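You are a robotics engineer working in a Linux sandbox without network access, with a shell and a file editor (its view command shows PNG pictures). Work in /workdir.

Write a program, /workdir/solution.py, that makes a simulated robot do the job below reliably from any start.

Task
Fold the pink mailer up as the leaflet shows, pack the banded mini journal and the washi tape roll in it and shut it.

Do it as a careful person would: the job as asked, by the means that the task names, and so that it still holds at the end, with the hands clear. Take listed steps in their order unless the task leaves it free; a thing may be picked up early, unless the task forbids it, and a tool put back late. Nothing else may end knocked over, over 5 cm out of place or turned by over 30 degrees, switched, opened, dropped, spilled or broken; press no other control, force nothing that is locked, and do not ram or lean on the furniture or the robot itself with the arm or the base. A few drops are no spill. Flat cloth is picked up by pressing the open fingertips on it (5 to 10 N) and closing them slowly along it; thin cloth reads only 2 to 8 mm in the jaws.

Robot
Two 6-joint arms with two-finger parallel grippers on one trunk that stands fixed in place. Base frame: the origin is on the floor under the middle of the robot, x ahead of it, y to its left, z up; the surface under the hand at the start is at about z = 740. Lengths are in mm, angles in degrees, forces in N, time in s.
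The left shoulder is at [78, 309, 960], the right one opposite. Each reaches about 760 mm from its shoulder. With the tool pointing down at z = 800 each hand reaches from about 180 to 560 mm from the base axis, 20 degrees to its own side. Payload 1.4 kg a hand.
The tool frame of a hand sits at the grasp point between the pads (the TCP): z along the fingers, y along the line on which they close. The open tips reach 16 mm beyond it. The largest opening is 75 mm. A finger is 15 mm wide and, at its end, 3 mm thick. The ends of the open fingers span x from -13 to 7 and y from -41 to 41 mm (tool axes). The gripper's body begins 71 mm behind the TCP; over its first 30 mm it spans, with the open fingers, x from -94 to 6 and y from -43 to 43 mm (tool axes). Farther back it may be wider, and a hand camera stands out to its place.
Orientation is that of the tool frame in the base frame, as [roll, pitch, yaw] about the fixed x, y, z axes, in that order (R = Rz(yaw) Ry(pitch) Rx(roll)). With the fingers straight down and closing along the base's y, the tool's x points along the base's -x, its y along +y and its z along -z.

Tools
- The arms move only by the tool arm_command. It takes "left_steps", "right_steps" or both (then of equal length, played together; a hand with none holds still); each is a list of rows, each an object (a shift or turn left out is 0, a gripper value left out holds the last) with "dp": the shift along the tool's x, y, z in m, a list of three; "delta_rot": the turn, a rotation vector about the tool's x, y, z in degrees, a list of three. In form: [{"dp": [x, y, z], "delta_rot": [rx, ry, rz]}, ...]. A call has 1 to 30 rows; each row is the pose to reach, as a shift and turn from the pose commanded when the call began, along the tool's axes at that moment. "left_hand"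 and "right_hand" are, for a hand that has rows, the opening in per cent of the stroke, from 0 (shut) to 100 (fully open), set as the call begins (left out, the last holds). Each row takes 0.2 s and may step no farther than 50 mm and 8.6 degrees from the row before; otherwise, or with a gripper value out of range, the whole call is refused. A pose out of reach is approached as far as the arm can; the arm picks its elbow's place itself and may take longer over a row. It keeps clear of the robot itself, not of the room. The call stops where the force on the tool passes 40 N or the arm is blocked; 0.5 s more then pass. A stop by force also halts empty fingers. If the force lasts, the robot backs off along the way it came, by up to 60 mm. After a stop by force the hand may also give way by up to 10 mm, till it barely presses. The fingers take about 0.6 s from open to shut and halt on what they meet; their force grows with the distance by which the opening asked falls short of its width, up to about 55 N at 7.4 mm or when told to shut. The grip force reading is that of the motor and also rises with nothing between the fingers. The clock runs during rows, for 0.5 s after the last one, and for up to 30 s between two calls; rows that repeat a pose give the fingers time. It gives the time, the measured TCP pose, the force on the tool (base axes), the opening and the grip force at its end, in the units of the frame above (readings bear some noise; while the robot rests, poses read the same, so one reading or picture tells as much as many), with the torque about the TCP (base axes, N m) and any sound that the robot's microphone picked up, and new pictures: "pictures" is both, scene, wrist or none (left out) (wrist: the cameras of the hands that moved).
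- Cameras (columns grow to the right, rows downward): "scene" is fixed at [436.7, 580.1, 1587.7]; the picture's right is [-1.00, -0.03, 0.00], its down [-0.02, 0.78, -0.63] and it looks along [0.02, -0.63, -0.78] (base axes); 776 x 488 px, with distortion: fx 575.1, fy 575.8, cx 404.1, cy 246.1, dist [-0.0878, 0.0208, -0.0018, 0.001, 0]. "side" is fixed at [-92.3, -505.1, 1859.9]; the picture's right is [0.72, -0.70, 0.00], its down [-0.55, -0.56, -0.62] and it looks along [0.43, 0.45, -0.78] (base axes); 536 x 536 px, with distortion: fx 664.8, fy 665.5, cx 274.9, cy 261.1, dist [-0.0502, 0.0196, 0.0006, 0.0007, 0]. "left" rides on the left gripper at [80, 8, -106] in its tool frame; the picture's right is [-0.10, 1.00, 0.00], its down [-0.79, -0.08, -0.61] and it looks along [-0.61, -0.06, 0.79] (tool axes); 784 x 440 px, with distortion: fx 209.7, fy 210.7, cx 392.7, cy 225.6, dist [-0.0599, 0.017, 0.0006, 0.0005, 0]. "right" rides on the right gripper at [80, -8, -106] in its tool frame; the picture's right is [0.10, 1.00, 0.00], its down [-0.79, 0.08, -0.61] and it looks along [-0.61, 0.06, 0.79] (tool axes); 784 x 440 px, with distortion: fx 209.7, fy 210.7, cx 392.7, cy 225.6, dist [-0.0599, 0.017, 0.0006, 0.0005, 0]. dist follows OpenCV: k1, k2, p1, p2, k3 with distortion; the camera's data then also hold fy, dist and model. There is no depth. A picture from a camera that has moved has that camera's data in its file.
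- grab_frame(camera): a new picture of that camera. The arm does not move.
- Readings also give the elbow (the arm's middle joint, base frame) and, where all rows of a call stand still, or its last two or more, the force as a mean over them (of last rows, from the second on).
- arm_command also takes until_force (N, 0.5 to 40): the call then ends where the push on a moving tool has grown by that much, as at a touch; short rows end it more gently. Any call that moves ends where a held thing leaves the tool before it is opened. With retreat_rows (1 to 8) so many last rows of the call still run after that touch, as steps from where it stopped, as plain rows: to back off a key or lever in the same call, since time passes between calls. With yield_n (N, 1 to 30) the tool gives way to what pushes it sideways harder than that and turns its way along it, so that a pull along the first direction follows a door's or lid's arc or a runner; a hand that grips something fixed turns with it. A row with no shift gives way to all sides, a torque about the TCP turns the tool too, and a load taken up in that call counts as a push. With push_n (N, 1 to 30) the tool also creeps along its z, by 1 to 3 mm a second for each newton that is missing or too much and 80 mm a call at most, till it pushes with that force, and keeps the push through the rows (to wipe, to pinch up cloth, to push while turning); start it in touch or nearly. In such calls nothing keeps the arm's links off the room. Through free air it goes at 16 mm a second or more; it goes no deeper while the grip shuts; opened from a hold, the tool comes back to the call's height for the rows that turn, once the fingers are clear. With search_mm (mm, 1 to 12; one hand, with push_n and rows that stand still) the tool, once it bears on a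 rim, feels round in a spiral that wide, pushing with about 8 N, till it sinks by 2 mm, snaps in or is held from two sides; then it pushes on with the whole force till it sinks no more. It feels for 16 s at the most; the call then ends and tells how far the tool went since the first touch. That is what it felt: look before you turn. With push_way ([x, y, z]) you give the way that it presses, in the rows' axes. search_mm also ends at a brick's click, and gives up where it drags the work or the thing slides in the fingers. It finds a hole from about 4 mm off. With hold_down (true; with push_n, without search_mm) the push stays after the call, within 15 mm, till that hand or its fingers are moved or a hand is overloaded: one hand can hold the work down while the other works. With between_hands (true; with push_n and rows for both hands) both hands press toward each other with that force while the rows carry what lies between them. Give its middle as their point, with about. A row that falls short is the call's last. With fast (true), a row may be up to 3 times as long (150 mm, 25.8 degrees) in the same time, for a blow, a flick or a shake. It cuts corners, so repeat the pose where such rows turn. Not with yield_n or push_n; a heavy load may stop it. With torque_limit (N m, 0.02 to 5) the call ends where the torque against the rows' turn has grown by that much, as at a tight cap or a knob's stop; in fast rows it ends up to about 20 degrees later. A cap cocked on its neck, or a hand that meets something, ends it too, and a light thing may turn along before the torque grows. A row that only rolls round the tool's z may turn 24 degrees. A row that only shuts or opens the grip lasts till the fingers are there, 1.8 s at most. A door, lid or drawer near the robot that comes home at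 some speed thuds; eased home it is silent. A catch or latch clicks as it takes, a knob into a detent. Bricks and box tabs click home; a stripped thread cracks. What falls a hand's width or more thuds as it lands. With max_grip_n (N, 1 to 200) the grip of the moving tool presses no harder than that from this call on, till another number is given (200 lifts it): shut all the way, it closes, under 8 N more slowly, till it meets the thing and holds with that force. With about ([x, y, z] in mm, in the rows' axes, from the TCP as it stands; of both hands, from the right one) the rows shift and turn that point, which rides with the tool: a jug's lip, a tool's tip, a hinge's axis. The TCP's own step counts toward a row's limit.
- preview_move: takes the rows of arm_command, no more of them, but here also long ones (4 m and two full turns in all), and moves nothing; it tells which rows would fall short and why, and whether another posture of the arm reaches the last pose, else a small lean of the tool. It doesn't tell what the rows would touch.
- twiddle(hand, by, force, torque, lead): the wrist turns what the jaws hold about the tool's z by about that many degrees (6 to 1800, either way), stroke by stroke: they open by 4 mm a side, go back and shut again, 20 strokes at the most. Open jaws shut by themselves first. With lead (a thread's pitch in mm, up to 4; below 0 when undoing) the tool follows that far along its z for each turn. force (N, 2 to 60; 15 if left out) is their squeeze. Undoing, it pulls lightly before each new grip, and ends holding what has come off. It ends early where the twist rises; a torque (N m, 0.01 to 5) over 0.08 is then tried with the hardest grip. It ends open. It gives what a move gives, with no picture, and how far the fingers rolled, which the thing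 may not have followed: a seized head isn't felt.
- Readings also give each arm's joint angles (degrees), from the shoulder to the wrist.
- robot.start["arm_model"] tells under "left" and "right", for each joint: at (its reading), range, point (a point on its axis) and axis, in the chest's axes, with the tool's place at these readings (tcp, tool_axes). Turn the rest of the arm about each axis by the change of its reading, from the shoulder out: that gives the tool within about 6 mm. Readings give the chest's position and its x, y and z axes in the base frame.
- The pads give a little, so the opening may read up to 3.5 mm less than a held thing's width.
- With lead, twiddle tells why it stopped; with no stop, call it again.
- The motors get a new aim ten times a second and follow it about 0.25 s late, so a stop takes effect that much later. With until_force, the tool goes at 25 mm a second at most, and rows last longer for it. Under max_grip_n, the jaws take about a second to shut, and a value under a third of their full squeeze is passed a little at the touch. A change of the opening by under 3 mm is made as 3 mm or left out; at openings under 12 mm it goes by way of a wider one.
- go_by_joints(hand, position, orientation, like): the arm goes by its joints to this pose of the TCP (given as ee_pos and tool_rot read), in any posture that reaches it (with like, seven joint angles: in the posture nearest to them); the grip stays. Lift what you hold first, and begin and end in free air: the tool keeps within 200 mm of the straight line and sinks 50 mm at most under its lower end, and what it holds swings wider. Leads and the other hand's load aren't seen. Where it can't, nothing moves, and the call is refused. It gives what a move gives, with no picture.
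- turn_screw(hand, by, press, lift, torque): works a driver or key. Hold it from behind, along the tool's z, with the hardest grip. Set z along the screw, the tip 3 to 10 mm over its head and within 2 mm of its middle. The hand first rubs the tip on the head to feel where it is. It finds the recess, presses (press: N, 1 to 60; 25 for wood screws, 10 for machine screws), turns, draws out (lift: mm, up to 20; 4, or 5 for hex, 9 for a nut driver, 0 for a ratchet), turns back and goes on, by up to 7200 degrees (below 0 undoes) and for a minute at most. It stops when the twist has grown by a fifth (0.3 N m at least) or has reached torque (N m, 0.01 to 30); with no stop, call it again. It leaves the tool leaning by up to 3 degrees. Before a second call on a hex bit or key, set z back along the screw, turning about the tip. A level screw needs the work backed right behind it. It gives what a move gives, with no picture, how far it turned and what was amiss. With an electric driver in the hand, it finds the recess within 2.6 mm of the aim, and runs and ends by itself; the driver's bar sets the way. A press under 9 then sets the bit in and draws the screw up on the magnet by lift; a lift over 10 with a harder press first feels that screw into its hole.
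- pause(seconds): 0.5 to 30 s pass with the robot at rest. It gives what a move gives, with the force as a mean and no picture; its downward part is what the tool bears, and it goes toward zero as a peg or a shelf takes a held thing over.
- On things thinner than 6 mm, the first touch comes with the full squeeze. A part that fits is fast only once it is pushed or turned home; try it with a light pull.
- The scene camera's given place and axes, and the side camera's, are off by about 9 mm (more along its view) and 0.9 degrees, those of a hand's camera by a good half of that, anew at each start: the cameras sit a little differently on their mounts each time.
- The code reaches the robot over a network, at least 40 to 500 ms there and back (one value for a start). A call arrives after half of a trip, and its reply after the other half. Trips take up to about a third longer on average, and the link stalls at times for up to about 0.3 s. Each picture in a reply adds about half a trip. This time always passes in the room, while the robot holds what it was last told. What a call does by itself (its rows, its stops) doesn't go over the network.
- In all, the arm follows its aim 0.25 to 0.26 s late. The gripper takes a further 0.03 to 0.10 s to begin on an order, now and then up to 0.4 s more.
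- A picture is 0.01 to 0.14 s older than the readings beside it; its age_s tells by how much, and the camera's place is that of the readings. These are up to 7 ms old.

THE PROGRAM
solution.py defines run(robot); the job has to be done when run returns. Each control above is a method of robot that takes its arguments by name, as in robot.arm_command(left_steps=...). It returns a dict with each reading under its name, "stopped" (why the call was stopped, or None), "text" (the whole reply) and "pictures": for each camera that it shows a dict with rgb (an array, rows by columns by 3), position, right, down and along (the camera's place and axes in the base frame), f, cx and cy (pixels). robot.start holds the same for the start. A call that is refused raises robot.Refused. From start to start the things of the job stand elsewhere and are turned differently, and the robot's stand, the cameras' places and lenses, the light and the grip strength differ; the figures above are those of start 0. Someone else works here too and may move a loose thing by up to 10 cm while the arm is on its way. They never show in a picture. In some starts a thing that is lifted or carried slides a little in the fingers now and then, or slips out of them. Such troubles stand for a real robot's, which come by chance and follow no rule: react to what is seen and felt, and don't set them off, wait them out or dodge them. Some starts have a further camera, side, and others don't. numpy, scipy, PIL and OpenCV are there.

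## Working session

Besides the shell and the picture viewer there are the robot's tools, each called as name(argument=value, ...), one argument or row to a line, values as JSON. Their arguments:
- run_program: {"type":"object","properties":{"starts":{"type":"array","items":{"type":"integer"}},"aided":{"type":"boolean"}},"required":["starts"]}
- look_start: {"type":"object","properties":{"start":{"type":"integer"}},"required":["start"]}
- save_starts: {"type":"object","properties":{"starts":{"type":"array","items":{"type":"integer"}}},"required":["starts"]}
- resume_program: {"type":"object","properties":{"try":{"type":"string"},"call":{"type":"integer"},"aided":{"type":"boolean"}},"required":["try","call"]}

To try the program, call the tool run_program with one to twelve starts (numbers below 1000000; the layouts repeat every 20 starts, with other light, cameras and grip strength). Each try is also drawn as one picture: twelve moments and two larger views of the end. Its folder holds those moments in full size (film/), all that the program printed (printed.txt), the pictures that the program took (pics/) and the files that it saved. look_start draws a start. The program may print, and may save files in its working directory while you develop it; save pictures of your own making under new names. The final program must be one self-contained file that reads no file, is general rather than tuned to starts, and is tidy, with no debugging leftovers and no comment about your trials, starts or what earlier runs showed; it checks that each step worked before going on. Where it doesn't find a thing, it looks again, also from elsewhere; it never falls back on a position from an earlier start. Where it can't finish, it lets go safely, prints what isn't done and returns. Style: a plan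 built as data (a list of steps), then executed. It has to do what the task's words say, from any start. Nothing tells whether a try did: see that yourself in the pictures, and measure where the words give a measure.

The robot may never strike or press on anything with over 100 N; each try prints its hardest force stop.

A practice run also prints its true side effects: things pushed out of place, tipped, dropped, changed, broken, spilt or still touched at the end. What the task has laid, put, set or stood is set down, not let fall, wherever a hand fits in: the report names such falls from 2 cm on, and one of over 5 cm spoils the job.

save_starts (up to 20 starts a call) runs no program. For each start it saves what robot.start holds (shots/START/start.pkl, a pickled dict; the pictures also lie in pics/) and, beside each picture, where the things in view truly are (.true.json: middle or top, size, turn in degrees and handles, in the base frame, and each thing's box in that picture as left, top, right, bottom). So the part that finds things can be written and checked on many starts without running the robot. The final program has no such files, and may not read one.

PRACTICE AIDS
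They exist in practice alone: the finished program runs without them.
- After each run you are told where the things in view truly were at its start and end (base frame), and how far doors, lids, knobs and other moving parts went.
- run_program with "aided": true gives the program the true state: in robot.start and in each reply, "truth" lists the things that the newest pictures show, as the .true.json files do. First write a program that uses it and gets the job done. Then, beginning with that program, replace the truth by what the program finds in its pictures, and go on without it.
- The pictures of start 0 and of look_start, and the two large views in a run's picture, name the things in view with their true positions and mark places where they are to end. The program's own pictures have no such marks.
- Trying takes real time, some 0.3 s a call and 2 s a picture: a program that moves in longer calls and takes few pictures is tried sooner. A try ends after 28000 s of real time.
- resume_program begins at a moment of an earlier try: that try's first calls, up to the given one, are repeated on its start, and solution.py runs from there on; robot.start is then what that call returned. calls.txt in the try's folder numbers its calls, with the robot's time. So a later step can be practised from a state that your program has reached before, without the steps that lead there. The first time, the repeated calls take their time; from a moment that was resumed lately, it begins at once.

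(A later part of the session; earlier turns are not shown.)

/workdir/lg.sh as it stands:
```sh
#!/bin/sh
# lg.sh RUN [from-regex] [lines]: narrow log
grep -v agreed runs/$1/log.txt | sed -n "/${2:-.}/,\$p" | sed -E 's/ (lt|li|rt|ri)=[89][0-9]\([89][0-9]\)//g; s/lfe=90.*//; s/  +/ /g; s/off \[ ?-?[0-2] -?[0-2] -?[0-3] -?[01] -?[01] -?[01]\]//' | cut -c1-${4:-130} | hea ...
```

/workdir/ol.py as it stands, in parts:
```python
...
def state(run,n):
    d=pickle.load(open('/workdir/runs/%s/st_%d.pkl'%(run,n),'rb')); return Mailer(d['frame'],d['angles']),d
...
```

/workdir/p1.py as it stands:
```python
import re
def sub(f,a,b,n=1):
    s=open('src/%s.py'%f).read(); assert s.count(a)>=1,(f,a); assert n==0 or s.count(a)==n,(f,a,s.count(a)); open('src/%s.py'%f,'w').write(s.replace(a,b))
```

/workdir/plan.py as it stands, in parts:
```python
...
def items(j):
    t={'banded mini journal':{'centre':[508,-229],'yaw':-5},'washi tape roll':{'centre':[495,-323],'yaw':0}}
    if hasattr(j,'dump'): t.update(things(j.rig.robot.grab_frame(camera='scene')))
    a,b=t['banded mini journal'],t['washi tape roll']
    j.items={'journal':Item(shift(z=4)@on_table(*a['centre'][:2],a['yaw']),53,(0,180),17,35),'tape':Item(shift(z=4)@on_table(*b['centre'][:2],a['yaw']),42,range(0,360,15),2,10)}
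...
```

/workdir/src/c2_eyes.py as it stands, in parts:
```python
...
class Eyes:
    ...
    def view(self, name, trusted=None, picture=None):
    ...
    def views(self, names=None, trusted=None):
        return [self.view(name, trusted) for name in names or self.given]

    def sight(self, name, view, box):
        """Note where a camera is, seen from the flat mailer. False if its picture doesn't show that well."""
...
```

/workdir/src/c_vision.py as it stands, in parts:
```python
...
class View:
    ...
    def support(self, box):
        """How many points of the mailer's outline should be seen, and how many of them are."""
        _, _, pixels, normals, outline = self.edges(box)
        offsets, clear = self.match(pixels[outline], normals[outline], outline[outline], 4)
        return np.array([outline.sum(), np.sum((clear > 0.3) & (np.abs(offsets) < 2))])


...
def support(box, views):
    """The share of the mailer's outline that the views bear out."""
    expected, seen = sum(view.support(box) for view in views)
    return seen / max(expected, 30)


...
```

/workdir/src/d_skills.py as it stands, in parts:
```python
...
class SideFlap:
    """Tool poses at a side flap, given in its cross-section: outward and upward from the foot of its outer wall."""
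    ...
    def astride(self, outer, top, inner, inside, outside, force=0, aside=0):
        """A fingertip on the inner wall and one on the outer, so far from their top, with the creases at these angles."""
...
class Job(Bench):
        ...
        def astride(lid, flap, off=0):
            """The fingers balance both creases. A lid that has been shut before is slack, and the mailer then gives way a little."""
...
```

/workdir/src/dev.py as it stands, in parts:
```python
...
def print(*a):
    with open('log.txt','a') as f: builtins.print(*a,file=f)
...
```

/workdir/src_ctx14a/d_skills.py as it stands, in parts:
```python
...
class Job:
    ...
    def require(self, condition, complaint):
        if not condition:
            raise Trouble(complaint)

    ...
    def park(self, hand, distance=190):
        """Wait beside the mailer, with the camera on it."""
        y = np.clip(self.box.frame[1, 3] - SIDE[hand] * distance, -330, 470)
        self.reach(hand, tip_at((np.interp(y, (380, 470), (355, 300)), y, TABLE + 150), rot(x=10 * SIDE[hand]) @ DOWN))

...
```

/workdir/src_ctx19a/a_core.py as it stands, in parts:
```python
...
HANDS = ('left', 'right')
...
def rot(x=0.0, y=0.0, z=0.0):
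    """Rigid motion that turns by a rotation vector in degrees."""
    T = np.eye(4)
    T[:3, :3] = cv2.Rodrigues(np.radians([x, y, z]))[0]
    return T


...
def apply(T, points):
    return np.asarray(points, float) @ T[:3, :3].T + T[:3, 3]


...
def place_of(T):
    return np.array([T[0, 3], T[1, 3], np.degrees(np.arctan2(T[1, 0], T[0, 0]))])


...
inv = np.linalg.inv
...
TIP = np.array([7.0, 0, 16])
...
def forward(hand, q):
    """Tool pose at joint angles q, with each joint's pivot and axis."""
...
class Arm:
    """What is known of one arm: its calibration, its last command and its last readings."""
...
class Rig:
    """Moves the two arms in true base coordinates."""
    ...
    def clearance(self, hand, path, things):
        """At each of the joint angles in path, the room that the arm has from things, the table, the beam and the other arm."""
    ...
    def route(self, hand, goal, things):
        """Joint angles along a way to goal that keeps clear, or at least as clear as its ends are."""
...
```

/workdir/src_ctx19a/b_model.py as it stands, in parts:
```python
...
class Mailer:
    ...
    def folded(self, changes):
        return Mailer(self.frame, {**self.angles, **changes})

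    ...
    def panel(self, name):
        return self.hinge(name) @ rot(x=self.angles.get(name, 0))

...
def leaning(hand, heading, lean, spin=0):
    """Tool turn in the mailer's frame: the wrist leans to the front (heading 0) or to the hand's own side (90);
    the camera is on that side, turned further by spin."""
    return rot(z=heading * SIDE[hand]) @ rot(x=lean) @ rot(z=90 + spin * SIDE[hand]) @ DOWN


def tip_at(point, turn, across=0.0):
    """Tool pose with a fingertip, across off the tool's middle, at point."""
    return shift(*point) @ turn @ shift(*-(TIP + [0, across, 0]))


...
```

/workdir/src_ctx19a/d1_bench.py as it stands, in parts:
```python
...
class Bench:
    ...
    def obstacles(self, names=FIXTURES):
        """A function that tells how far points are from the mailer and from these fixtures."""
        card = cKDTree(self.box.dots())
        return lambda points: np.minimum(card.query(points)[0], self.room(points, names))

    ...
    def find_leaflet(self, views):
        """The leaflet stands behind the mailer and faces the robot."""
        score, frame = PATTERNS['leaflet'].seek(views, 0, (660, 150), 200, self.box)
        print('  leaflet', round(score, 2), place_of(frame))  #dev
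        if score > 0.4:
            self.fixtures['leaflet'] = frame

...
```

View /workdir/v/a.png

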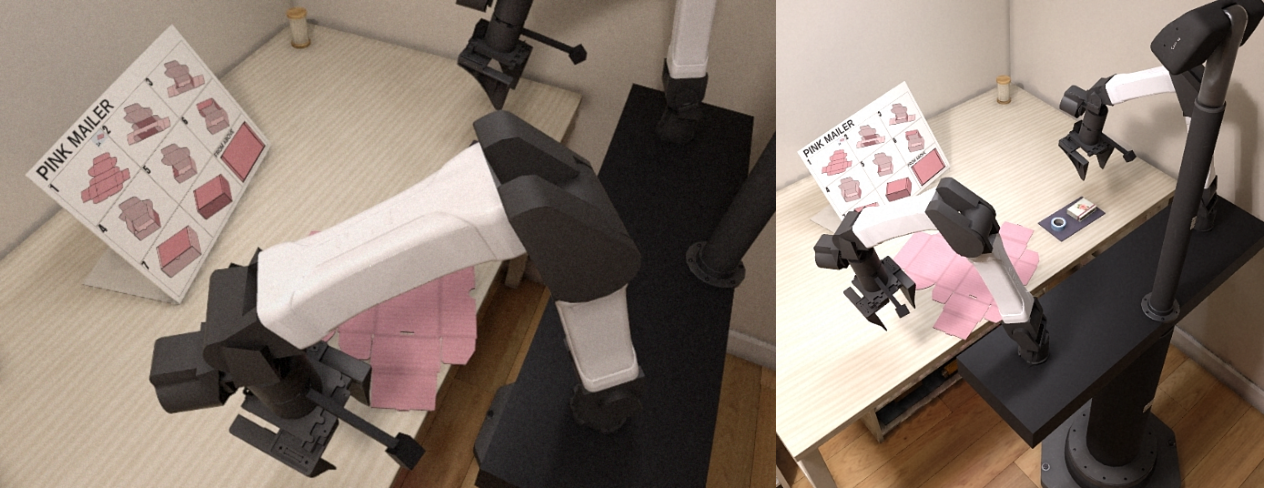

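```bash
cd /workdir && python3 - <<'E'
from p1 import sub
sub('c2_eyes',"for name in names or self.given]","for name in names or [*self.fixed, *HANDS]]\n\n    def sighted(self, name):\n        return sum(name == other for other, *_ in self.sightings)")
sub('d1_bench',"zip(eyes.given, views)","zip([*eyes.fixed, *HANDS], views)")
sub('d1_bench',"""                if eyes.sight(hand, eyes.view(hand), self.box):
""","""                names = [hand] + [name for name in eyes.fixed if not eyes.sighted(name)]
                if any([eyes.sight(name, eyes.view(name), self.box) for name in names]):
""")
sub('d1_bench',"require(sum(name == hand for name, *_ in eyes.sightings) >= 5,","require(eyes.sighted(hand) >= 5,")
sub('d1_bench',"""        self.park('left', 400)
""","""        eyes.fixed = {name: pose for name, pose in eyes.fixed.items() if eyes.sighted(name)}
        require(eyes.fixed, 'no fixed camera shows the mailer')
        self.park('left', 400)
""")
sub('d1_bench',"""        views = eyes.views(eyes.fixed)
        require(support(self.box, views) > 0.7, 'the mailer was moved while it was being measured')
        self.seen, eyes.calibrated = self.box, True
        self.find_leaflet(views + eyes.views(HANDS))""","""        views = eyes.views()
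        require(max(support(self.box, [view]) for view in views) > 0.6, 'the mailer was moved while it was being measured')
        self.seen, eyes.calibrated = self.box, True
        self.find_leaflet(views)""")
E
sed -n '/^class SideFlap/,/^Item/p' src/d_skills.py; sed -n '/def stand_wall/,/def poke_ear/p' src/d_skills.py; sed -n '/def take_lid/,/def take_flap/p' src/d_skills.py; sed -n '/def prepare_wall/,/def lean_lid/p' src/d_skills.py; ./lg.sh 136_start49 'MARK.*stand t' 32 170
```

```text
class SideFlap:
    """Tool poses at a side flap, given in its cross-section: outward and upward from the foot of its outer wall."""

    def __init__(self, box, side):
        self.side, self.frame = SIDE[side], box.hinge(side + ' outer')

    def jaws(self, tip, slope, width, force=(0, 0), ahead=None, pinch=0):
        """The inner fingertip at tip, the fingers rising from it at slope; with pinch, that tip bears on the
        inner wall's foot and the other finger on the outer wall's top."""
        pad = TIP + [0, self.side * width / 2, 0]
        turn = upright(slope, np.interp(slope, [25, 50], [10, 31]), self.side)
        ahead = ahead or np.interp(tip[1], [10, 45], [16, 27])
        T, push = pushing(self.frame @ tip_at((self.side * ahead, *tip), turn, pad[1]), self.frame[:3, :3] @ (0, *force), pad)
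        return T, push + np.r_[0, 0, 0, self.frame[:3, 0] * 45 * pinch]

    def astride(self, outer, top, inner, inside, outside, force=0, aside=0):
        """A fingertip on the inner wall and one on the outer, so far from their top, with the creases at these angles."""
        knee = polar(0, WALL, outer) + polar(0, 6.9, outer + top)
        a = (knee + polar(0, inside, outer + top + inner) + polar(0, 1.5, outer + top + inner - 90))[1:]
        span = (polar(0, WALL - outside, outer) + polar(0, 1.5, outer - 90))[1:] - a
        width = np.linalg.norm(span)
        return self.jaws(a + (aside, 0), 90 + np.degrees(np.arctan2(*span[::-1])), width, polar(0, force, outer + 90)[1:]), width


# An item's faces and width; the turns at which it is gripped, how far askew, how far behind its middle and how hard;
# its place across the floor; and the colour that it shows there, over at least so many square mm.
Item = namedtuple('Item', 'faces width turns skews offset squeeze place colour area')
    def stand_wall(self, hand):
        """Push a side's outer wall upright with the shut fingers."""
        def finger(angle, force=0, aside=0):
            tip = (polar(0, np.interp(angle, [30, 75], [47, 43]), angle) + polar(0, 5, angle - 90))[1:] + (aside, 0)
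            return SideFlap(self.box, hand).jaws(tip, np.interp(angle, [20, 90], [28, 55]), 0, polar(0, force, angle + 90)[1:], 12)

        start = self.box.angles[hand + ' outer'] - 3
        self.reach(hand, back_off(finger(start, aside=25)[0], 30), 0)
        self.go(hand, finger(start, aside=25), speed=60)
        self.rig.settle(hand)
        free = self.rig[hand].lag.copy()
        for rows in (((start, 0), (30, 3), (45, 4), (60, 4)), ((75, 3), (89, 3))):
            self.go(hand, *[finger(max(angle, start), force) for angle, force in rows], speed=50)
            self.rig.learn_lag(hand, 0.4)
        for _ in range(3):
            self.go(hand, finger(89, 3), dwell=2)
            self.rig.learn_lag(hand, 0.7)
        self.rig.wait(8)
        self.peek('stood', hand)  #dev
        self.rig[hand].lag = free
        self.go(hand, finger(70), finger(50), finger(40, aside=25), speed=60)
        self.box = self.box.folded({hand + ' outer': 51})

    def poke_ear(self, hand, wall):
    def take_lid(self, hand):
        """Take the lid by its corner, and draw the back wall upright by it."""
        name, grip = LID_GRIP
        straight = self.box.folded({'back': 88, 'lid': 0})
        T = straight.panel(name) @ grip
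        opened = shift(*apply(self.box.panel(name) @ grip, TIP - [0, 0, 30]) - apply(T, TIP - [0, 0, 30])) @ T
        self.reach(hand, back_off(opened, 60), 62)
        self.rig.settle(hand, 2)
        self.go(hand, opened, speed=60)
        self.go(hand, opened, pushing(T, down(2)), width=0, max_grip_n=200, dwell=3, speed=60)
        require(self.rig[hand].width > 1, 'the left hand missed the lid')
        self.box, self.grips[hand] = straight, LID_GRIP
        self.look()

    def steady_back(self, hand, *place):
        """Hold the back wall upright, and the mailer down, by the lid."""
        self.take_lid(hand)
        self.bring(self.stand(self.box.folded({'back': 89, 'lid': 9}), *place), press=-1, speed=60)
        self.bring(self.box, press=7)

    def right_front(self):
        """Push the front wall upright; it stays close to that."""
        def finger(angle, force=0, off=4):
            P = self.box.folded({'front': angle}).panel('front')
            turn = rot(z=place_of(self.box.frame)[2]) @ leaning('right', 45, 25, 50)
            return pushing(tip_at(apply(P, (-45, 45, -off)), turn), P[:3, 2] * force)

        start = self.box.angles['front']
        self.reach('right', finger(start, off=20)[0], 0)
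        self.rig.settle('right', 2)
        self.go('right', finger(85, 0.5), finger(96, 0.5), speed=25, dwell=2)
        self.peek('front', 'right')  #dev
        self.go('right', finger(start, off=20), speed=20)
        self.box = self.box.folded({'front': 85})

    def roll_wall(self, hand):
        """With a finger on either side, roll a side's inner wall over the ears and squeeze it till its tab is in the slot."""
        flap, arm, clicks = SideFlap(self.box, hand), self.rig[hand], self.rig.clicks
        slant = sum(self.box.angles[hand + part] for part in (' outer', ' top', ' inner'))
        (ready, _), width = flap.astride(55, 70, 14, 42, 20, aside=45 + 1.6 * max(0, 105 - slant))
        self.reach(hand, ready, width)
        self.rig.settle(hand)
        free = arm.lag.copy()
        for rows in ([(55, 70, 14, 42, 20, 1, 20), (57, 70, 14, 42, 20, 1), (70, 70, 14, 42, 20, 1)],
                     [(80, 70, 14, 42, 20, 1), (86, 70, 16, 41, 20, 1)]):
            self.go(hand, *[flap.astride(*row)[0] for row in rows], speed=50)
            self.rig.learn_lag(hand, 0.5)
        self.peek('up', hand)  #dev
        for row in ((82, 20, 42, 26), (90, 32, 42, 32), (92, 48, 42, 37), (92, 64, 42, 40)):
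            pose, width = flap.astride(89, *row, 1)
            self.go(hand, pose, speed=30, width=width, max_grip_n=200, dwell=2)
            self.rig.learn_lag(hand, 0.4)
        self.peek('over', hand)  #dev
        arm.lag = free
        self.go(hand, flap.jaws((-31, 11), 90, 33), width=33, speed=25, dwell=1)
        self.rig.learn_lag(hand, 0.6)
        self.box = self.box.folded({hand + ' outer': 90, hand + ' top': 76, hand + ' inner': 103, hand + ' front ear': 90, hand + ' back ear': 90})
        self.go(hand, flap.jaws((-14.5, 16), 91, 22, pinch=2), width=22, speed=15, dwell=2)
        self.peek('w22', hand)  #dev
        arm.lag = free
        for attempt in range(3):
            if attempt:
                flap = SideFlap(self.box, hand)
                self.go(hand, flap.jaws((-16.5, 75), 90, 26, ahead=28), width=26, dwell=2)
                self.go(hand, flap.jaws((-16.5, 16), 90, 26), speed=50)
            self.seat_tab(hand, clicks)
            self.box = self.box.folded({hand + ' top': 93, hand + ' inner': 86, 'front': 88})
            self.look(hand)
            require(hand + ' inner' in locked(self.box), 'the %s wall sprang back' % hand)
            self.press_wall(hand)
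            if self.rig.clicks > clicks:
                return
        raise Trouble('the %s tab did not click home' % hand)

    def press_wall(self, hand):
        """Push a rolled wall all the way down from above."""
        def finger(height):
            return SideFlap(self.box, hand).jaws((-3.5, height), 90, 0, ahead=15)[0]

        self.go(hand, finger(72), width=0, speed=40, dwell=3)
        self.rig.settle(hand, 1)
        self.go(hand, finger(58), self.bearing_down(hand, finger(59), 16.5), speed=14, dwell=3)
        self.peek('pressed', hand, all=['front', 'back', hand + ' outer', hand + ' top', hand + ' inner'])  #dev
        self.go(hand, finger(63), finger(90), speed=50)

    def seat_tab(self, hand, clicks):
        """Pinch the foot of a rolled wall over its slot and stroke it down; with no new click, once more in a lighter pinch."""
        flap, arm = SideFlap(self.box, hand), self.rig[hand]

        def pinch(height, force, pinch=0):
            return flap.jaws((-8, height), 91, 9, (0, -force), pinch=pinch)

        for widths in ((5, 11, 8), (12.5, 9)):
            for width in widths:
                self.go(hand, pinch(17, 2, 2), width=width, speed=15, dwell=3)
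                print('  pinch', width, arm.width, self.rig.reply[hand + '_finger_force'])  #dev
            require(arm.width < 12, 'the %s wall did not close on its ears' % hand)
            self.peek('shut', hand, all=[hand + ' outer', hand + ' top', hand + ' inner'])  #dev
            self.go(hand, pinch(16, 6, 7), pinch(12, 13.5, 7), speed=15, dwell=3)
            self.peek('slid', hand, all=[hand + ' outer', hand + ' top', hand + ' inner'])  #dev
            self.go(hand, pinch(12, 2, 2), speed=30)
            if self.rig.clicks > clicks:
                break
        middle = apply(inv(flap.frame) @ arm.pose, TIP - [0, 0, 26])[1]
        self.box = Mailer(shift(*flap.frame[:3, 1] * (middle + 3.2)) @ self.box.frame, self.box.angles)
        flap = SideFlap(self.box, hand)
        self.go(hand, flap.jaws((-16.5, 14), 90, 26), width=26, speed=60, dwell=1)
        self.peek('open', hand)  #dev
        self.go(hand, flap.jaws((-16.5, 68), 90, 26, ahead=28), speed=50)

    def take_flap(self, hand):
    def prepare_wall(self, hand):
        creased = self.box.angles[hand + ' top'] > 32
        self.take_flap(hand)
        if not creased:
            self.break_top(hand)
        self.lift_wall(hand)

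    def roll_right_wall(self):
        self.right_front()
        self.roll_wall('right')

    def take_front(self, hand):
        self.bite(hand, *FRONT_GRIP, 34)

    def fetch(self, *place):
        """Unless the mailer is at this place, slide it there by its front wall, or by its lid if that is in the hand."""
        off = gap(self.box.frame, self.stand(self.box, *place).frame)
        if np.linalg.norm(off[:2]) < 25 and abs(off[5]) < 7 or self.box.angles['lid'] > 30:
            return
        if 'left' not in self.grips or self.grips['left'][0] != 'lid':
            self.change_hold((Job.take_front, 'left'))
        self.park('right')
        self.bring(self.stand(self.box, *place), press=-1)
        self.look()
        self.rig.learn_lag('left')
        self.bring(self.stand(self.box, *place), press=-1)
        self.rig['left'].lag *= 0.3
        self.bring(self.box, press=4)

    def lean_lid(self, hand):
MARK 308 stand t=511 [378 202 -88 0 0 0] front=78 back=66 lfe=-7 lbe=-7 lt=46 li=11 rfe=80 rbe=88 ro=49 rt=44 ri=10
 314 look 2 rt rt=39(44) 
 323 look 2 ro lt~40(46) rt=39(45) 
 328 front front=93(77) rfe=88(80) rt=39(45) ri=14(11) off [ 3 -5 0 0 -1 0] | err [-1.1 -5.1 -1.4] F [ 1. -2.6 0.4] w 0.0
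 336 up back=85(89) lid=14(9) lw=1(-2) rfe=94(80) rbe=96(90) ro=91(48) ri=-12(11) off [-6 -3 -1 0 0 0] | err [-12.3 6.5 24.9] F [ 4.3 -3.3 6.2] w 56.9
 341 over back=85(89) lid=14(9) lw=1(-2) rfe=97(80) rbe=101(90) ro=91(48) rt=88(45) ri=-42(11) off [-6 -2 -1 0 0 0] | err [-27.3 3.5 49.2] F [ 4.1 -8.8 25. ] w 33.3
 344 w22 back=86(89) lid=13(9) rt=96(76) ri=63(103) off [-3 -3 -1 0 0 0] | err [-27.4 5.7 9.3] F [-4.6 -0. 1.1] w 21.3
 pinch 5 4.2 0.1
 pinch 11 10.9 0.1
 pinch 8 6.8 0.1
 348 shut ro=89 rt=96 ri=64 off [-2 -3 -1 0 0 0] | err [-21.9 1.6 4.8] F [-1.9 0.5 0.5] w 6.8
 350 slid ro=89 rt=98 ri=61 off [-2 -3 -1 0 0 0] | err [-26.2 -0.9 5.3] F [-5.1 0.6 11.2] w 6.4
 pinch 12.5 12.3 0.0
 pinch 9 8.2 0.0
 354 shut ro=89 rt=97 ri=62 off [ 0 -3 -1 0 0 1] | err [-24.1 -0.3 -0.9] F [-6. 1.6 -0.6] w 8.2
 356 slid ro=89 rt=98 ri=61 off [ 1 -3 -1 0 0 1] | err [-25.9 -1.7 3. ] F [-7. 0.8 11.8] w 7.9
 359 open back=86(89) lid=12(9) rt=97(76) ri=61(103) off [26 -4 -1 0 0 1] | err [-8.8 -0.6 4.9] F [-5.5 3.1 0.4] w 26.1
 364 look 69 ri rt=69(94) ri=41(85) JUMP [ -3.1 -25.8 0.5] 
roll: the right wall sprang back
MARK 364 TROUBLE roll t=598 [374 197 -88 0 0 0] front=86 back=87 lid=10 flap=4 lfe=-6 lbe=-8 lw=-2 lt=45 li=11 rfe=89 rbe=89 ro=65 rt=94 ri=85
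 368 look 72 ri rt=69(96) ri=41(87) 
 379 look 86 ri rt=58(95) ri=36(88) 
 385 look 84 ri rt=58(93) ri=36(88) 
MARK 385 regrouped t=618 [372 198 -88 0 0 -1] front=86 back=85 lid=11 lfe=-6 lbe=-7 lt=45 li=13 rfe=84 rbe=88 ro=48 rt=93 ri=88
 394 look 78 ri ro=51(46) rt=58(88) ri=36(87) 
 route lack -1 [ 70.5 141.1 145.1 186.6] [ 0.2 34.7 45.6 76.7]
 402 front front=68(85) back=86(89) ro=52(46) rt=58(88) ri=36(87) off [ 2 -8 -1 0 0 0] | err [-1.3 0.5 1.8] F [ 1.2 -1.1 0.1] w 0.0
 411 up front=68(85) back=85(89) lid=13(9) rfe=86(83) ro=83(46) rt=58(88) ri=34(87) off [ 2 -10 -1 -1 0 0] | err [ 3.1 1.7 -0.2] F [ 3.3 -1.3 -0.3] w 57.5
 416 over front=68(85) back=84(89) lid=14(9) rfe=93(83) ro=90(46) rt=56(88) off [ 1 -10 -2 0 0 0] | err [ 0.7 -3.1 9.5] F [ 6.9 -4. 6.7] w 26.4
418 STOP stopped in row 4 (right hand): the held thing left the tool; the comma
 423 w22 front=67(85) back=85(89) lid=13(9) rt=50(76) ri=110(103) off [ 1 -9 -1 0 0 0] | err [-4.5 5.3 1.9] F [ 5.7 -3.3 3.5] w 23.3
 pinch 5 10.7 17.0
```

```bash
cd /workdir && cat > z15.py <<'E'
from ol import *
def job_at(run,n):
    box,d=state(run,n); j=Job.__new__(Job); rig=j.rig=Rig.__new__(Rig); rig.arms={}
    for h in HANDS:
        a=Arm.__new__(Arm); a.__dict__.update(d[h]); rig.arms[h]=a
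    j.box=j.seen=box; j.__dict__.update(d['more']); return j
if __name__=='__main__':
  j=job_at('136_start49',308); j.box=j.box.folded({'back':89,'lid':9,'right top':45,'right outer':48,'right inner':11,'front':77})
  P=j.box.panel('front'); turn=rot(z=place_of(j.box.frame)[2])@leaning('right',45,25,50)
  a=j.rig['right']; a.aim=tip_at(apply(P,(-45,45,-20)),turn); a.width=0
  flap=SideFlap(j.box,'right'); (ready,_),w=flap.astride(55,70,14,42,20,aside=45+1.6*1)
  path=j.rig.route('right',ready,j.obstacles())
  for W in (0,w):
    a.width=W; print(W,j.rig.clearance('right',path,j.obstacles([]))[:,0].round())
  for q in path[-12:]: print(apply(inv(flap.frame)@forward('right',q)[0],TIP+[0,w/2,0]).round(),end=' ')
E
python3 z15.py
```

```text
  route lack -2 [ 17.2  36.5  39.3 -10.9] [ 20.   50.8  68.4 122.7]
0 [ 19.  27.  38.  37.  37.  38.  41.  39.  34.  30.  27.  26.  27.  31.  37.  44.  52.  61.  70.  80.  90.  97. 102. 109. 117. 125. 135. 145. 155. 166. 156. 145. 135. 122. 110.  98.  86.  76.  67.
  60.  55.  50.  43.  38.  33.  28.  24.  20.]
57.07424021167594 [ 10.  21.  34.  36.  39.  32.  25.  20.  16.  12.  10.  12.  18.  24.  31.  39.  47.  56.  65.  73.  80.  87.  94. 102. 111. 121. 131. 141. 152. 162. 149. 136. 124. 112. 101.  90.  81.  74.  69.
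  67.  59.  52.  45.  36.  28.  23.  18.  15.]
[  8.  74. 215.] [  7.  70. 203.] [  7.  67. 190.] [  7.  63. 177.] [  8.  60. 165.] [  9.  57. 153.] [ 11.  55. 140.] [ 13.  52. 128.] [ 16.  50. 116.] [ 19.  48. 105.] [23. 47. 93.] [27. 45. 82.] 
```

```bash
cd /workdir && ls && wc -l src/*.py && cat go.sh fin.sh
```

```text
D2.pkl
a2.py
a2b.py
a3.py
box.py
c1.py
c2.py
c3.py
c4.py
c5.py
cal0.pkl
cal13.pkl
common.py
dry.py
e.py
e1.py
e10.py
e11.py
e12.py
e13.py
e14.py
e15.py
e16.py
e17.py
e18.py
e19.py
e2.py
e20.py
e21.py
e22.py
e23.py
e24.py
e25.py
e26.py
e27.py
e28.py
e29.py
e3.py
e30.py
e31.py
e32.py
e33.py
e34.py
e35.py
e36.py
e37.py
e4.py
e5.py
e6.py
e7.py
e8.py
e9.py
err0.pkl
err13.pkl
explib.py
feas.py
feas2.py
fin.sh
g1.py
geo.py
go.sh
guardS.pkl
kin.py
l1.py
l10.py
l2.py
l3.py
l4.py
l5.py
l6.py
l7.py
l8.py
l9.py
lay.py
layouts.pkl
lg.sh
lib0.py
log.txt
mk.sh
mont.py
o1.py
o10.py
o11.py
o2.py
o3.py
o4.py
o5.py
o6.py
o7.py
o8.py
o9.py
ol.py
opt.py
p1.py
p2.py
p3.py
p4.py
pics
plan.py
prof.py
q1.py
q2.py
r.py
rect.py
runs
s1.py
s10.py
s11.py
s12.py
s13.py
s14.py
s15.py
s16.py
s17.py
s18.py
s19.py
s2.py
s20.py
s21.py
s22.py
s3.py
s4.py
s5.py
s6.py
s7.py
s8.py
s9.py
scan.py
scoopkeys.pkl
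shots
solution.py
src
src_ctx12
src_ctx13a
src_ctx14a
src_ctx15a
src_ctx16a
src_ctx17a
src_ctx18a
src_ctx19a
src_ctx7
src_ctx9
start0
t1.py
t2.py
t3.py
t4.py
v
v1.py
vis0.py
vlib.py
w1.py
w2.py
w3.py
w4.py
w5.py
w6.py
x1.py
x10.py
x2.py
x3.py
x4.py
x5.py
x6.py
x7.py
x8.py
x9.py
xl.py
y1.py
y2.py
y3.py
z1.py
z10.py
z11.py
z12.py
z13.py
z14.py
z15.py
z2.py
z3.py
z4.py
z5.py
z6.py
z7.py
z8.py
z9.py
   403 src/a_core.py
   128 src/b_model.py
    95 src/c2_eyes.py
    76 src/c3_push.py
   424 src/c_vision.py
   174 src/d1_bench.py
   849 src/d_skills.py
   108 src/dev.py
    94 src/e_plan.py
     6 src/head.py
    19 src/old_nick.py
    44 src/old_pry.py
    41 src/old_shut.py
   212 src/old_skills4.py
  2673 total
#!/bin/sh
# go.sh TRY CALL first last [PEEK steps] [extra python]
cd /workdir
if [ "$1" = "-" ]; then st=None; else st="('$1',$2)"; fi
printf "PEEK='$5'\n$6\ndef run(robot): play(robot,$st,'$3','$4')\n" > e.py; ./mk.sh e.py
#!/bin/sh
# builds the final solution.py
cd /workdir; cat src/head.py src/a_core.py src/b_model.py src/c_vision.py src/c2_eyes.py src/c3_push.py src/d1_bench.py src/d_skills.py src/e_plan.py | grep -v '#dev *$' > solution.py; python3 -c "import solution"; grep -n 'peek\|mark(\|#dev\|print(' solution.py; wc -l solution.py
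```

```bash
cd /workdir && cat src/a_core.py
```

```text
import re
from collections import Counter, namedtuple
from contextlib import suppress
from functools import cached_property
from itertools import product

import cv2
import numpy as np
from scipy.linalg import block_diag, expm
from scipy.spatial import cKDTree
from scipy.spatial.transform import Rotation

TABLE = 740.0
HANDS = ('left', 'right')
SIDE = {'left': -1, 'right': 1}
OTHER = {'left': 'right', 'right': 'left'}


class Trouble(Exception):
    """A step did not go as it should."""


# ---------------------------------------------------------------- frames

def rot(x=0.0, y=0.0, z=0.0):
    """Rigid motion that turns by a rotation vector in degrees."""
    T = np.eye(4)
    T[:3, :3] = cv2.Rodrigues(np.radians([x, y, z]))[0]
    return T


def shift(x=0.0, y=0.0, z=0.0):
    T = np.eye(4)
    T[:3, 3] = x, y, z
    return T


def turn_of(T):
    return np.degrees(Rotation.from_matrix(T[..., :3, :3]).as_rotvec())


def nudged(T, step):
    """T shifted by step[:3] and turned about its own origin by step[3:], both along the outer axes."""
    return shift(*(T[:3, 3] + step[:3])) @ rot(*step[3:]) @ shift(*-T[:3, 3]) @ T


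def gap(A, B):
    """The step that nudges A onto B."""
    return np.r_[B[:3, 3] - A[:3, 3], turn_of(B[:3, :3] @ A[:3, :3].T)]


def apply(T, points):
    return np.asarray(points, float) @ T[:3, :3].T + T[:3, 3]


def on_table(x, y, yaw):
    return shift(x, y, TABLE) @ rot(z=yaw)


def place_of(T):
    return np.array([T[0, 3], T[1, 3], np.degrees(np.arctan2(T[1, 0], T[0, 0]))])


def sin(degrees):
    return np.sin(np.radians(degrees))


def cos(degrees):
    return np.cos(np.radians(degrees))


inv = np.linalg.inv


# ---------------------------------------------------------------- the arms

DOWN = np.diag([-1.0, 1, -1, 1])
JOINT_LOW = np.array([-148, -88, 2, -88, 2, -118.0])
JOINT_HIGH = np.array([173, 118, 175, 88, 178, 118.0])
JOINT_REST = np.array([0, 0, 90, 90, 90, 0.0])
STIFFNESS = np.array([80, 80, 80, 10, 10, 10.0]) * 1000
FLEX = np.array([0.05, 0.05, 0.05, 0.43, 0.6, 0.43]) / 1000
PIVOTS = np.array([[60, 0, 919.1], [80, 0, 960], [80, 0, 1224], [325, 0, 1284], [325, 0, 1210], [325, 0, 1210]])
TCP_AT_REST = np.array([281, 0, 1043.7])
WRIST = np.array([-44, 0, -166.3])
TIP = np.array([7.0, 0, 16])
BEAM = np.array([[-100, -400, 800], [172, 400, 895]])
SHOULDER = np.array([70, 300, 945])
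STROKE = 75.0


def forward(hand, q):
    """Tool pose at joint angles q, with each joint's pivot and axis."""
    s = -SIDE[hand]
    axes = np.array([[0, 0, -s], [0, 1, 0], [0, 1, 0], [0, 1, 0], [s, 0, 0], [0, 0, s]], float)
    T, pivots, turned = np.eye(4), [], []
    for pivot, axis, angle in zip(PIVOTS + [0, 300 * s, 0], axes, q - JOINT_REST):
        pivots.append(apply(T, pivot))
        turned.append(T[:3, :3] @ axis)
        T = T @ shift(*pivot) @ rot(*axis * angle) @ shift(*-pivot)
    return T @ shift(*TCP_AT_REST + [0, 300 * s, 0]) @ DOWN, np.array(pivots), np.array(turned)


def inverse(hand, T):
    """Joint angles for tool poses T, and the reach that the arm has to spare there."""
    s = -SIDE[hand]
    R = T[..., :3, :3]
    wrist = T[..., :3, 3] + R @ WRIST - [60, 300 * s, 960]
    swing = np.arctan2(wrist[..., 1], wrist[..., 0])
    c, n = np.cos(swing)[..., None], np.sin(swing)[..., None]
    Q = R @ DOWN[:3, :3]
    out, across = c * Q[..., 0, :] + n * Q[..., 1, :], c * Q[..., 1, :] - n * Q[..., 0, :]
    pitch = np.arctan2(out[..., 2], Q[..., 2, 2])
    x = np.hypot(wrist[..., 0], wrist[..., 1]) - 20 + 74 * np.sin(pitch)
    z = wrist[..., 2] + 74 * np.cos(pitch)
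    upper, fore, span = 264, np.hypot(245, 60), np.hypot(x, z)
    bend = np.arccos(np.clip((span ** 2 - upper ** 2 - fore ** 2) / (2 * upper * fore), -1, 1))
    shoulder = np.arctan2(x, z) - np.arctan2(fore * np.sin(bend), upper + fore * np.cos(bend))
    elbow = bend + np.arctan2(60, 245)
    q = [-s * swing, shoulder, elbow, pitch - shoulder - elbow + np.pi,
         np.pi / 2 - s * np.arcsin(np.clip(across[..., 2], -1, 1)), s * np.arctan2(across[..., 0], across[..., 1])]
    return np.degrees(np.stack(q, -1)), upper + fore - span


def joint_torques(hand, q, push):
    """The torques in N mm with which the joints exert the wrench push, and those that the arm's weight puts on them."""
    T, pivots, axes = forward(hand, q)
    weights = ((12, pivots[1:3].mean(0), 2), (8.3, pivots[2:4].mean(0), 3), (8, pivots[4], 4), (6, apply(T, [-44, 0, -90]), 6))
    moments = sum(np.cross(at - pivots, [0, 0, -weight]) * (np.arange(6) < joints)[:, None] for weight, at, joints in weights)
    return np.sum(axes * (np.cross(T[:3, 3] - pivots, push[:3]) + push[3:]), 1), np.sum(axes * moments, 1)


def digging(hand, T, way):
    """By how much friction presses a fingertip that slides along way into the table, for each newton of it."""
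    T, pivots, axes = forward(hand, inverse(hand, T)[0])
    speeds = np.cross(axes, apply(T, TIP) - pivots)
    give = speeds[:, 2] / STIFFNESS @ speeds
    return give @ way / give[2]


def hand_shape(width):
    """The gripper, its camera and the wrist as balls (x, y, z, radius) in the tool frame."""
    balls = []
    for z, back, thick in ((14, -2, 3), (7, -11, 4), (0, -20, 5), (-11, -35, 8), (-22, -50, 12), (-33, -98, 15), (-48, -98, 20)):
        r = thick / 2
        for x in np.linspace(back + r, 7 - r, 2 + int((7 - back) / 12)):
            balls += [(x, s * (width / 2 + r), z - r + 2, r) for s in (-1, 1)]
    balls += [(x, y, -86, 16) for x in np.linspace(-80, -8, 4) for y in np.linspace(-29, 29, 4)]
    balls += [(x, 0, -120, 8) for x in (5, 20, 35, 50, 65)]
    return np.array(balls + [(86, 0, -118, 19), (-44, 0, -125, 34), (-44, 0, -166, 42)])


BULK = hand_shape(STROKE)[-24:]


def arm_shape(hand, q, width):
    T, pivots, axes = forward(hand, q)
    balls = hand_shape(width)
    balls[:, :3] = apply(T, balls[:, :3])
    motor = [np.r_[pivots[4] + axes[4] * -SIDE[hand] * k, 36] for k in (35, 65)]
    span = pivots[3] - pivots[2]
    knee = pivots[2] + 0.27 * span + 0.18 * np.cross(span, axes[2])
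    forearm = np.c_[np.vstack([np.linspace(pivots[3], knee, 5), (knee + pivots[2]) / 2]), [38, 38, 38, 40, 46, 48]]
    return np.vstack([balls, motor, forearm])


def off_block(points, block):
    """How far points lie outside a block between two corners; below zero inside it."""
    beyond = np.maximum(block[0] - points, points - block[1])
    return np.linalg.norm(np.maximum(beyond, 0), axis=-1) + np.minimum(beyond.max(-1), 0)


def off_trunk(points):
    """How far points lie from the beam that bears the arms, and from the shoulders."""
    x, y, z = np.moveaxis(points, -1, 0)
    return np.minimum(off_block(points, BEAM), np.linalg.norm(np.stack([x, np.abs(y), z], -1) - SHOULDER, axis=-1) - 65)


def bulk(poses):
    """The balls of the gripper's body, the camera and the wrist at these poses: their places and radii."""
    return np.einsum('...ij,kj->...ki', poses[..., :3, :3], BULK[:, :3]) + poses[..., None, :3, 3], BULK[:, 3]


def leeways(hand, poses):
    """How easily an arm takes each of these poses, in degrees or the like; below zero it can't."""
    poses = np.asarray(poses)
    (q, spare), (points, radii) = inverse(hand, poses), bulk(poses)
    return np.min([(q - JOINT_LOW).min(-1), (JOINT_HIGH - q).min(-1), spare / 2, (off_trunk(points) - radii).min(-1) / 3], 0)


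def leeway(hand, poses):
    return leeways(hand, poses).min()


class Arm:
    """What is known of one arm: its calibration, its last command and its last readings."""

    def __init__(self, hand, reply):
        self.hand = hand
        self.calibrate(np.zeros(18))
        self.lag = np.zeros(6)
        self.read(reply)
        self.forget()

    def calibrate(self, errors):
        """errors: of the arm's foot, of its joints' zeros and of its camera's mount, six of each."""
        foot = shift(*PIVOTS[0] - [0, 300 * SIDE[self.hand], 0])
        self.errors, self.zero = errors, errors[6:12]
        self.foot, self.mount = nudged(foot, errors[:6]) @ inv(foot), nudged(np.eye(4), errors[12:])

    def read(self, reply):
        self.reading = shift(*reply[self.hand + '_ee_pos'])
        self.reading[:3, :3] = Rotation.from_euler('xyz', reply[self.hand + '_tool_rot'], degrees=True).as_matrix()
        self.q = inverse(self.hand, self.reading)[0]
        self.width = reply[self.hand + '_width']
        self.force = np.array(reply[self.hand + '_contact_force'])

    def forget(self):
        """Take the place where the arm stands as its command."""
        self.push, self.agreed = np.zeros(6), False
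        self.command, self.aim = self.reading.copy(), self.pose

    def bend(self, q, push):
        exerted, weight = joint_torques(self.hand, q, push)
        return self.zero + FLEX * (weight - exerted)

    def place(self, q, push=np.zeros(6)):
        """Where the tool truly is when the joints read q."""
        return self.foot @ forward(self.hand, q + self.bend(q, push))[0]

    def joints(self, T, push=np.zeros(6)):
        """What the joints read when the tool truly is at T."""
        q = inverse(self.hand, inv(self.foot) @ T)[0]
        return q - self.bend(q, push)

    @property
    def pose(self):
        return self.place(self.q, self.push)

    def pushed(self, force):
        """The waypoint where the tool is aimed, with force added to its push."""
        return self.aim, self.push + pushing(self.aim, force)[1]

    def order(self, aim, push):
        """The command under which the soft joints hold the tool at aim while it exerts the wrench push."""
        q = self.joints(aim, push)
        q = q + np.degrees(joint_torques(self.hand, q, push)[0] / STIFFNESS) + self.lag
        return forward(self.hand, np.clip(q, JOINT_LOW, JOINT_HIGH))[0]


def pushing(T, force, at=TIP):
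    """A waypoint where the tool exerts force (base axes) at its point at."""
    force = np.asarray(force, float)
    return T, np.r_[force, np.cross(T[:3, :3] @ at, force)]


class Rig:
    """Moves the two arms in true base coordinates."""

    def __init__(self, robot):
        self.robot = robot
        self.reply = robot.start
        self.clicks = 0
        self.arms = {hand: Arm(hand, robot.start) for hand in HANDS}

    def __getitem__(self, hand):
        return self.arms[hand]

    def take(self, reply):
        self.reply = reply
        self.clicks += sum(line.count('click') for line in reply['text'].splitlines() if line.startswith('heard'))
        for arm in self.arms.values():
            arm.read(reply)

    def wait(self, seconds):
        self.take(self.robot.pause(seconds=seconds))

    def rows(self, paths, speed, spin):
        """Cut the paths, which have equally many waypoints, into rows (command, aim, push) that keep time."""
        rows = {hand: [(self[hand].command, self[hand].aim, self[hand].push)] for hand in paths}
        for points in zip(*paths.values()):
            legs, count = {}, 1
            for hand, point in zip(paths, points):
                command, aim, push = rows[hand][-1]
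                goal, wrench = point if isinstance(point, tuple) else (point, np.zeros(6))
                step, pace = gap(aim, goal), gap(command, self[hand].order(goal, wrench))
                count = max(np.linalg.norm(step[:3]) / (0.2 * speed), np.linalg.norm(step[3:]) / (0.2 * spin),
                            np.linalg.norm(pace[:3]) / min(40, 8 + 0.2 * speed), np.linalg.norm(pace[3:]) / 7, count)
                legs[hand] = aim, step, push, wrench, gap(self[hand].order(aim, push), command)
            for k in np.linspace(0, 1, int(np.ceil(count)) + 1)[1:]:
                for hand, (aim, step, push, wrench, slack) in legs.items():
                    T, w = nudged(aim, step * k), push + (wrench - push) * k
                    rows[hand].append((nudged(self[hand].order(T, w), slack * (1 - k)), T, w))
        return {hand: part[1:] for hand, part in rows.items()}

    def move(self, paths, speed=100, spin=30, dwell=0, width=None, **options):
        """Follow waypoints {hand: [pose or pushing(...)]} in straight lines; True if nothing stopped the arms."""
        longest = max(map(len, paths.values()))
        rows = self.rows({hand: path + path[-1:] * (longest - len(path)) for hand, path in paths.items()}, speed, spin)
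        count = max(map(len, rows.values()))
        for hand, part in rows.items():
            rows[hand] = part + part[-1:] * dwell
            if width is not None:
                options[hand + '_hand'] = float(np.clip(width / STROKE * 100, 0, 100))
        for first in range(0, count + dwell, 30):
            for hand, part in rows.items():
                steps = [inv(self[hand].command) @ row[0] for row in part[first:first + 30]]
                options[hand + '_steps'] = [{'dp': (D[:3, 3] / 1000).tolist(), 'delta_rot': turn_of(D).tolist()} for D in steps]
            self.take(self.robot.arm_command(**options))
            for hand, part in rows.items():
                self[hand].command, self[hand].aim, self[hand].push = part[first:first + 30][-1]
            why = self.reply['stopped']
            if why or 'out of reach' in self.reply['text']:
                self.recover(rows)
                if why and 'left the tool' in why:
                    done = min(first + int(re.search(r'row (\d+)', why + ' row 1').group(1)), count + dwell) - 1
                    return self.move({hand: [row[1:] for row in part[done:]] for hand, part in rows.items()}, speed, spin)
                return False
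        return True

    def recover(self, moved):
        """After a stop all commands lapse: a hand that stood pressing presses again."""
        lapsed = [arm for arm in self.arms.values() if self.reply['stopped'] or arm.hand in moved]
        pressing = {arm.hand: [(arm.aim, arm.push)] for arm in lapsed if arm.hand not in moved and arm.push.any()}
        for arm in lapsed:
            self.agree(arm.hand)
        if pressing:
            self.move(pressing, speed=60)

    def agree(self, hand):
        """Command the pose where the arm stands in full, so that the robot counts later steps from the same pose."""
        arm = self[hand]
        arm.forget()
        with suppress(self.robot.Refused):
            turn = Rotation.from_matrix(arm.command[:3, :3]).as_euler('xyz', degrees=True)
            self.take(self.robot.go_by_joints(hand=hand, position=arm.command[:3, 3].tolist(), orientation=turn.tolist(), like=self.reply[hand + '_joint angles']))
            arm.agreed = True
        print('  agreed', hand, arm.agreed, gap(arm.command, arm.reading), self.reply['stopped'])  #dev

    def learn_lag(self, hand, gain=0.8):
        arm = self[hand]
        miss = arm.joints(arm.aim, arm.push) - arm.q
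        arm.lag = np.clip(arm.lag + gain * miss, -5, 5)
        return np.linalg.norm(apply(arm.pose, TIP) - apply(arm.aim, TIP))

    def settle(self, hand, within=1.5):
        """In free air, bring the fingertips to where they are aimed."""
        for _ in range(3):
            if self.learn_lag(hand) < within:
                break
            self.move({hand: [self[hand].aim]})

    def clearance(self, hand, path, things):
        """At each of the joint angles in path, the room that the arm has from things, the table, the beam and the other arm."""
        other = self[OTHER[hand]]
        far, room = arm_shape(other.hand, inverse(other.hand, other.pose)[0], other.width), []
        for q in path:
            balls = arm_shape(hand, q, self[hand].width)
            at, radius = balls[:, :3], balls[:, 3]
            between = np.linalg.norm(at[:, None] - far[:, :3], axis=2) - far[:, 3] - 15
            room.append(np.min([things(at), at[:, 2] - TABLE - 5, off_trunk(at), between.min(1)] - radius, 1))
        return np.array(room)

    def route(self, hand, goal, things):
        """Joint angles along a way to goal that keeps clear, or at least as clear as its ends are."""
        start, out = self[hand].aim, -SIDE[hand]
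        ends = [inverse(hand, T)[0] for T in (start, goal)]
        first, last = self.clearance(hand, ends, things) - 2

        def detours(T):
            moves = [(0, 0, 0), (0, 0, 35), -45 * T[:3, 2], (0, 30 * out, 10), (0, 65 * out, 12), (0, 50 * out, 35), (0, 0, 80),
                     (0, 90 * out, 60), (30, 0, 140), (-50, 60 * out, 120), (20, 140 * out, 120), (0, 60 * out, 220)]
            return [(np.abs(m).sum(), inverse(hand, shift(*m) @ T)[0]) for m in moves if not any(m) or leeway(hand, [shift(*m) @ T]) > 0]

        best = None
        for (_, a), (_, b) in sorted(product(detours(start), detours(goal)), key=lambda pair: pair[0][0] + pair[1][0]):
            knots = ends[0], a, b, ends[1]
            path = [q for p, r in zip(knots, knots[1:]) for q in np.linspace(p, r, 1 + int(np.ceil(np.abs(r - p).max() / 3)))[1:]]
            path = path or ends[1:]
            gone = np.cumsum(np.abs(np.diff([ends[0]] + path, axis=0)).max(1))[:, None]
            wanted = np.minimum(18, np.minimum(first + gone / 2, last + (gone[-1] - gone) / 2))
            lack = (wanted - self.clearance(hand, path, things)).max()
            if best is None or lack < best[0]:
                best = lack, path
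            if lack <= 0:
                break
        (best[0] > 0 or min(*first, *last) < 0) and print('  route lack %.0f' % best[0], first + 2, last + 2)  #dev
        return best[1]

    def travel(self, hand, goal, things, width=None):
        """Take a hand through free air to the pose goal; things gives the room round points."""
        if leeway(hand, [goal]) < -4:
            raise Trouble('the %s hand cannot reach its place' % hand)
        if not self[hand].agreed:
            self.agree(hand)
        poses, path = [forward(hand, q)[0] for q in self.route(hand, goal, things)], [self[hand].aim]
        for T, following in zip(poses, poses[1:]):
            step = gap(path[-1], following)
            if np.linalg.norm(step[:3]) > 38 or np.linalg.norm(step[3:]) > 7:
                path.append(T)
        if not self.move({hand: path[1:] + poses[-1:]}, speed=200, spin=36, width=width):
            raise Trouble('the %s arm was stopped on its way' % hand)
        self.learn_lag(hand)
```

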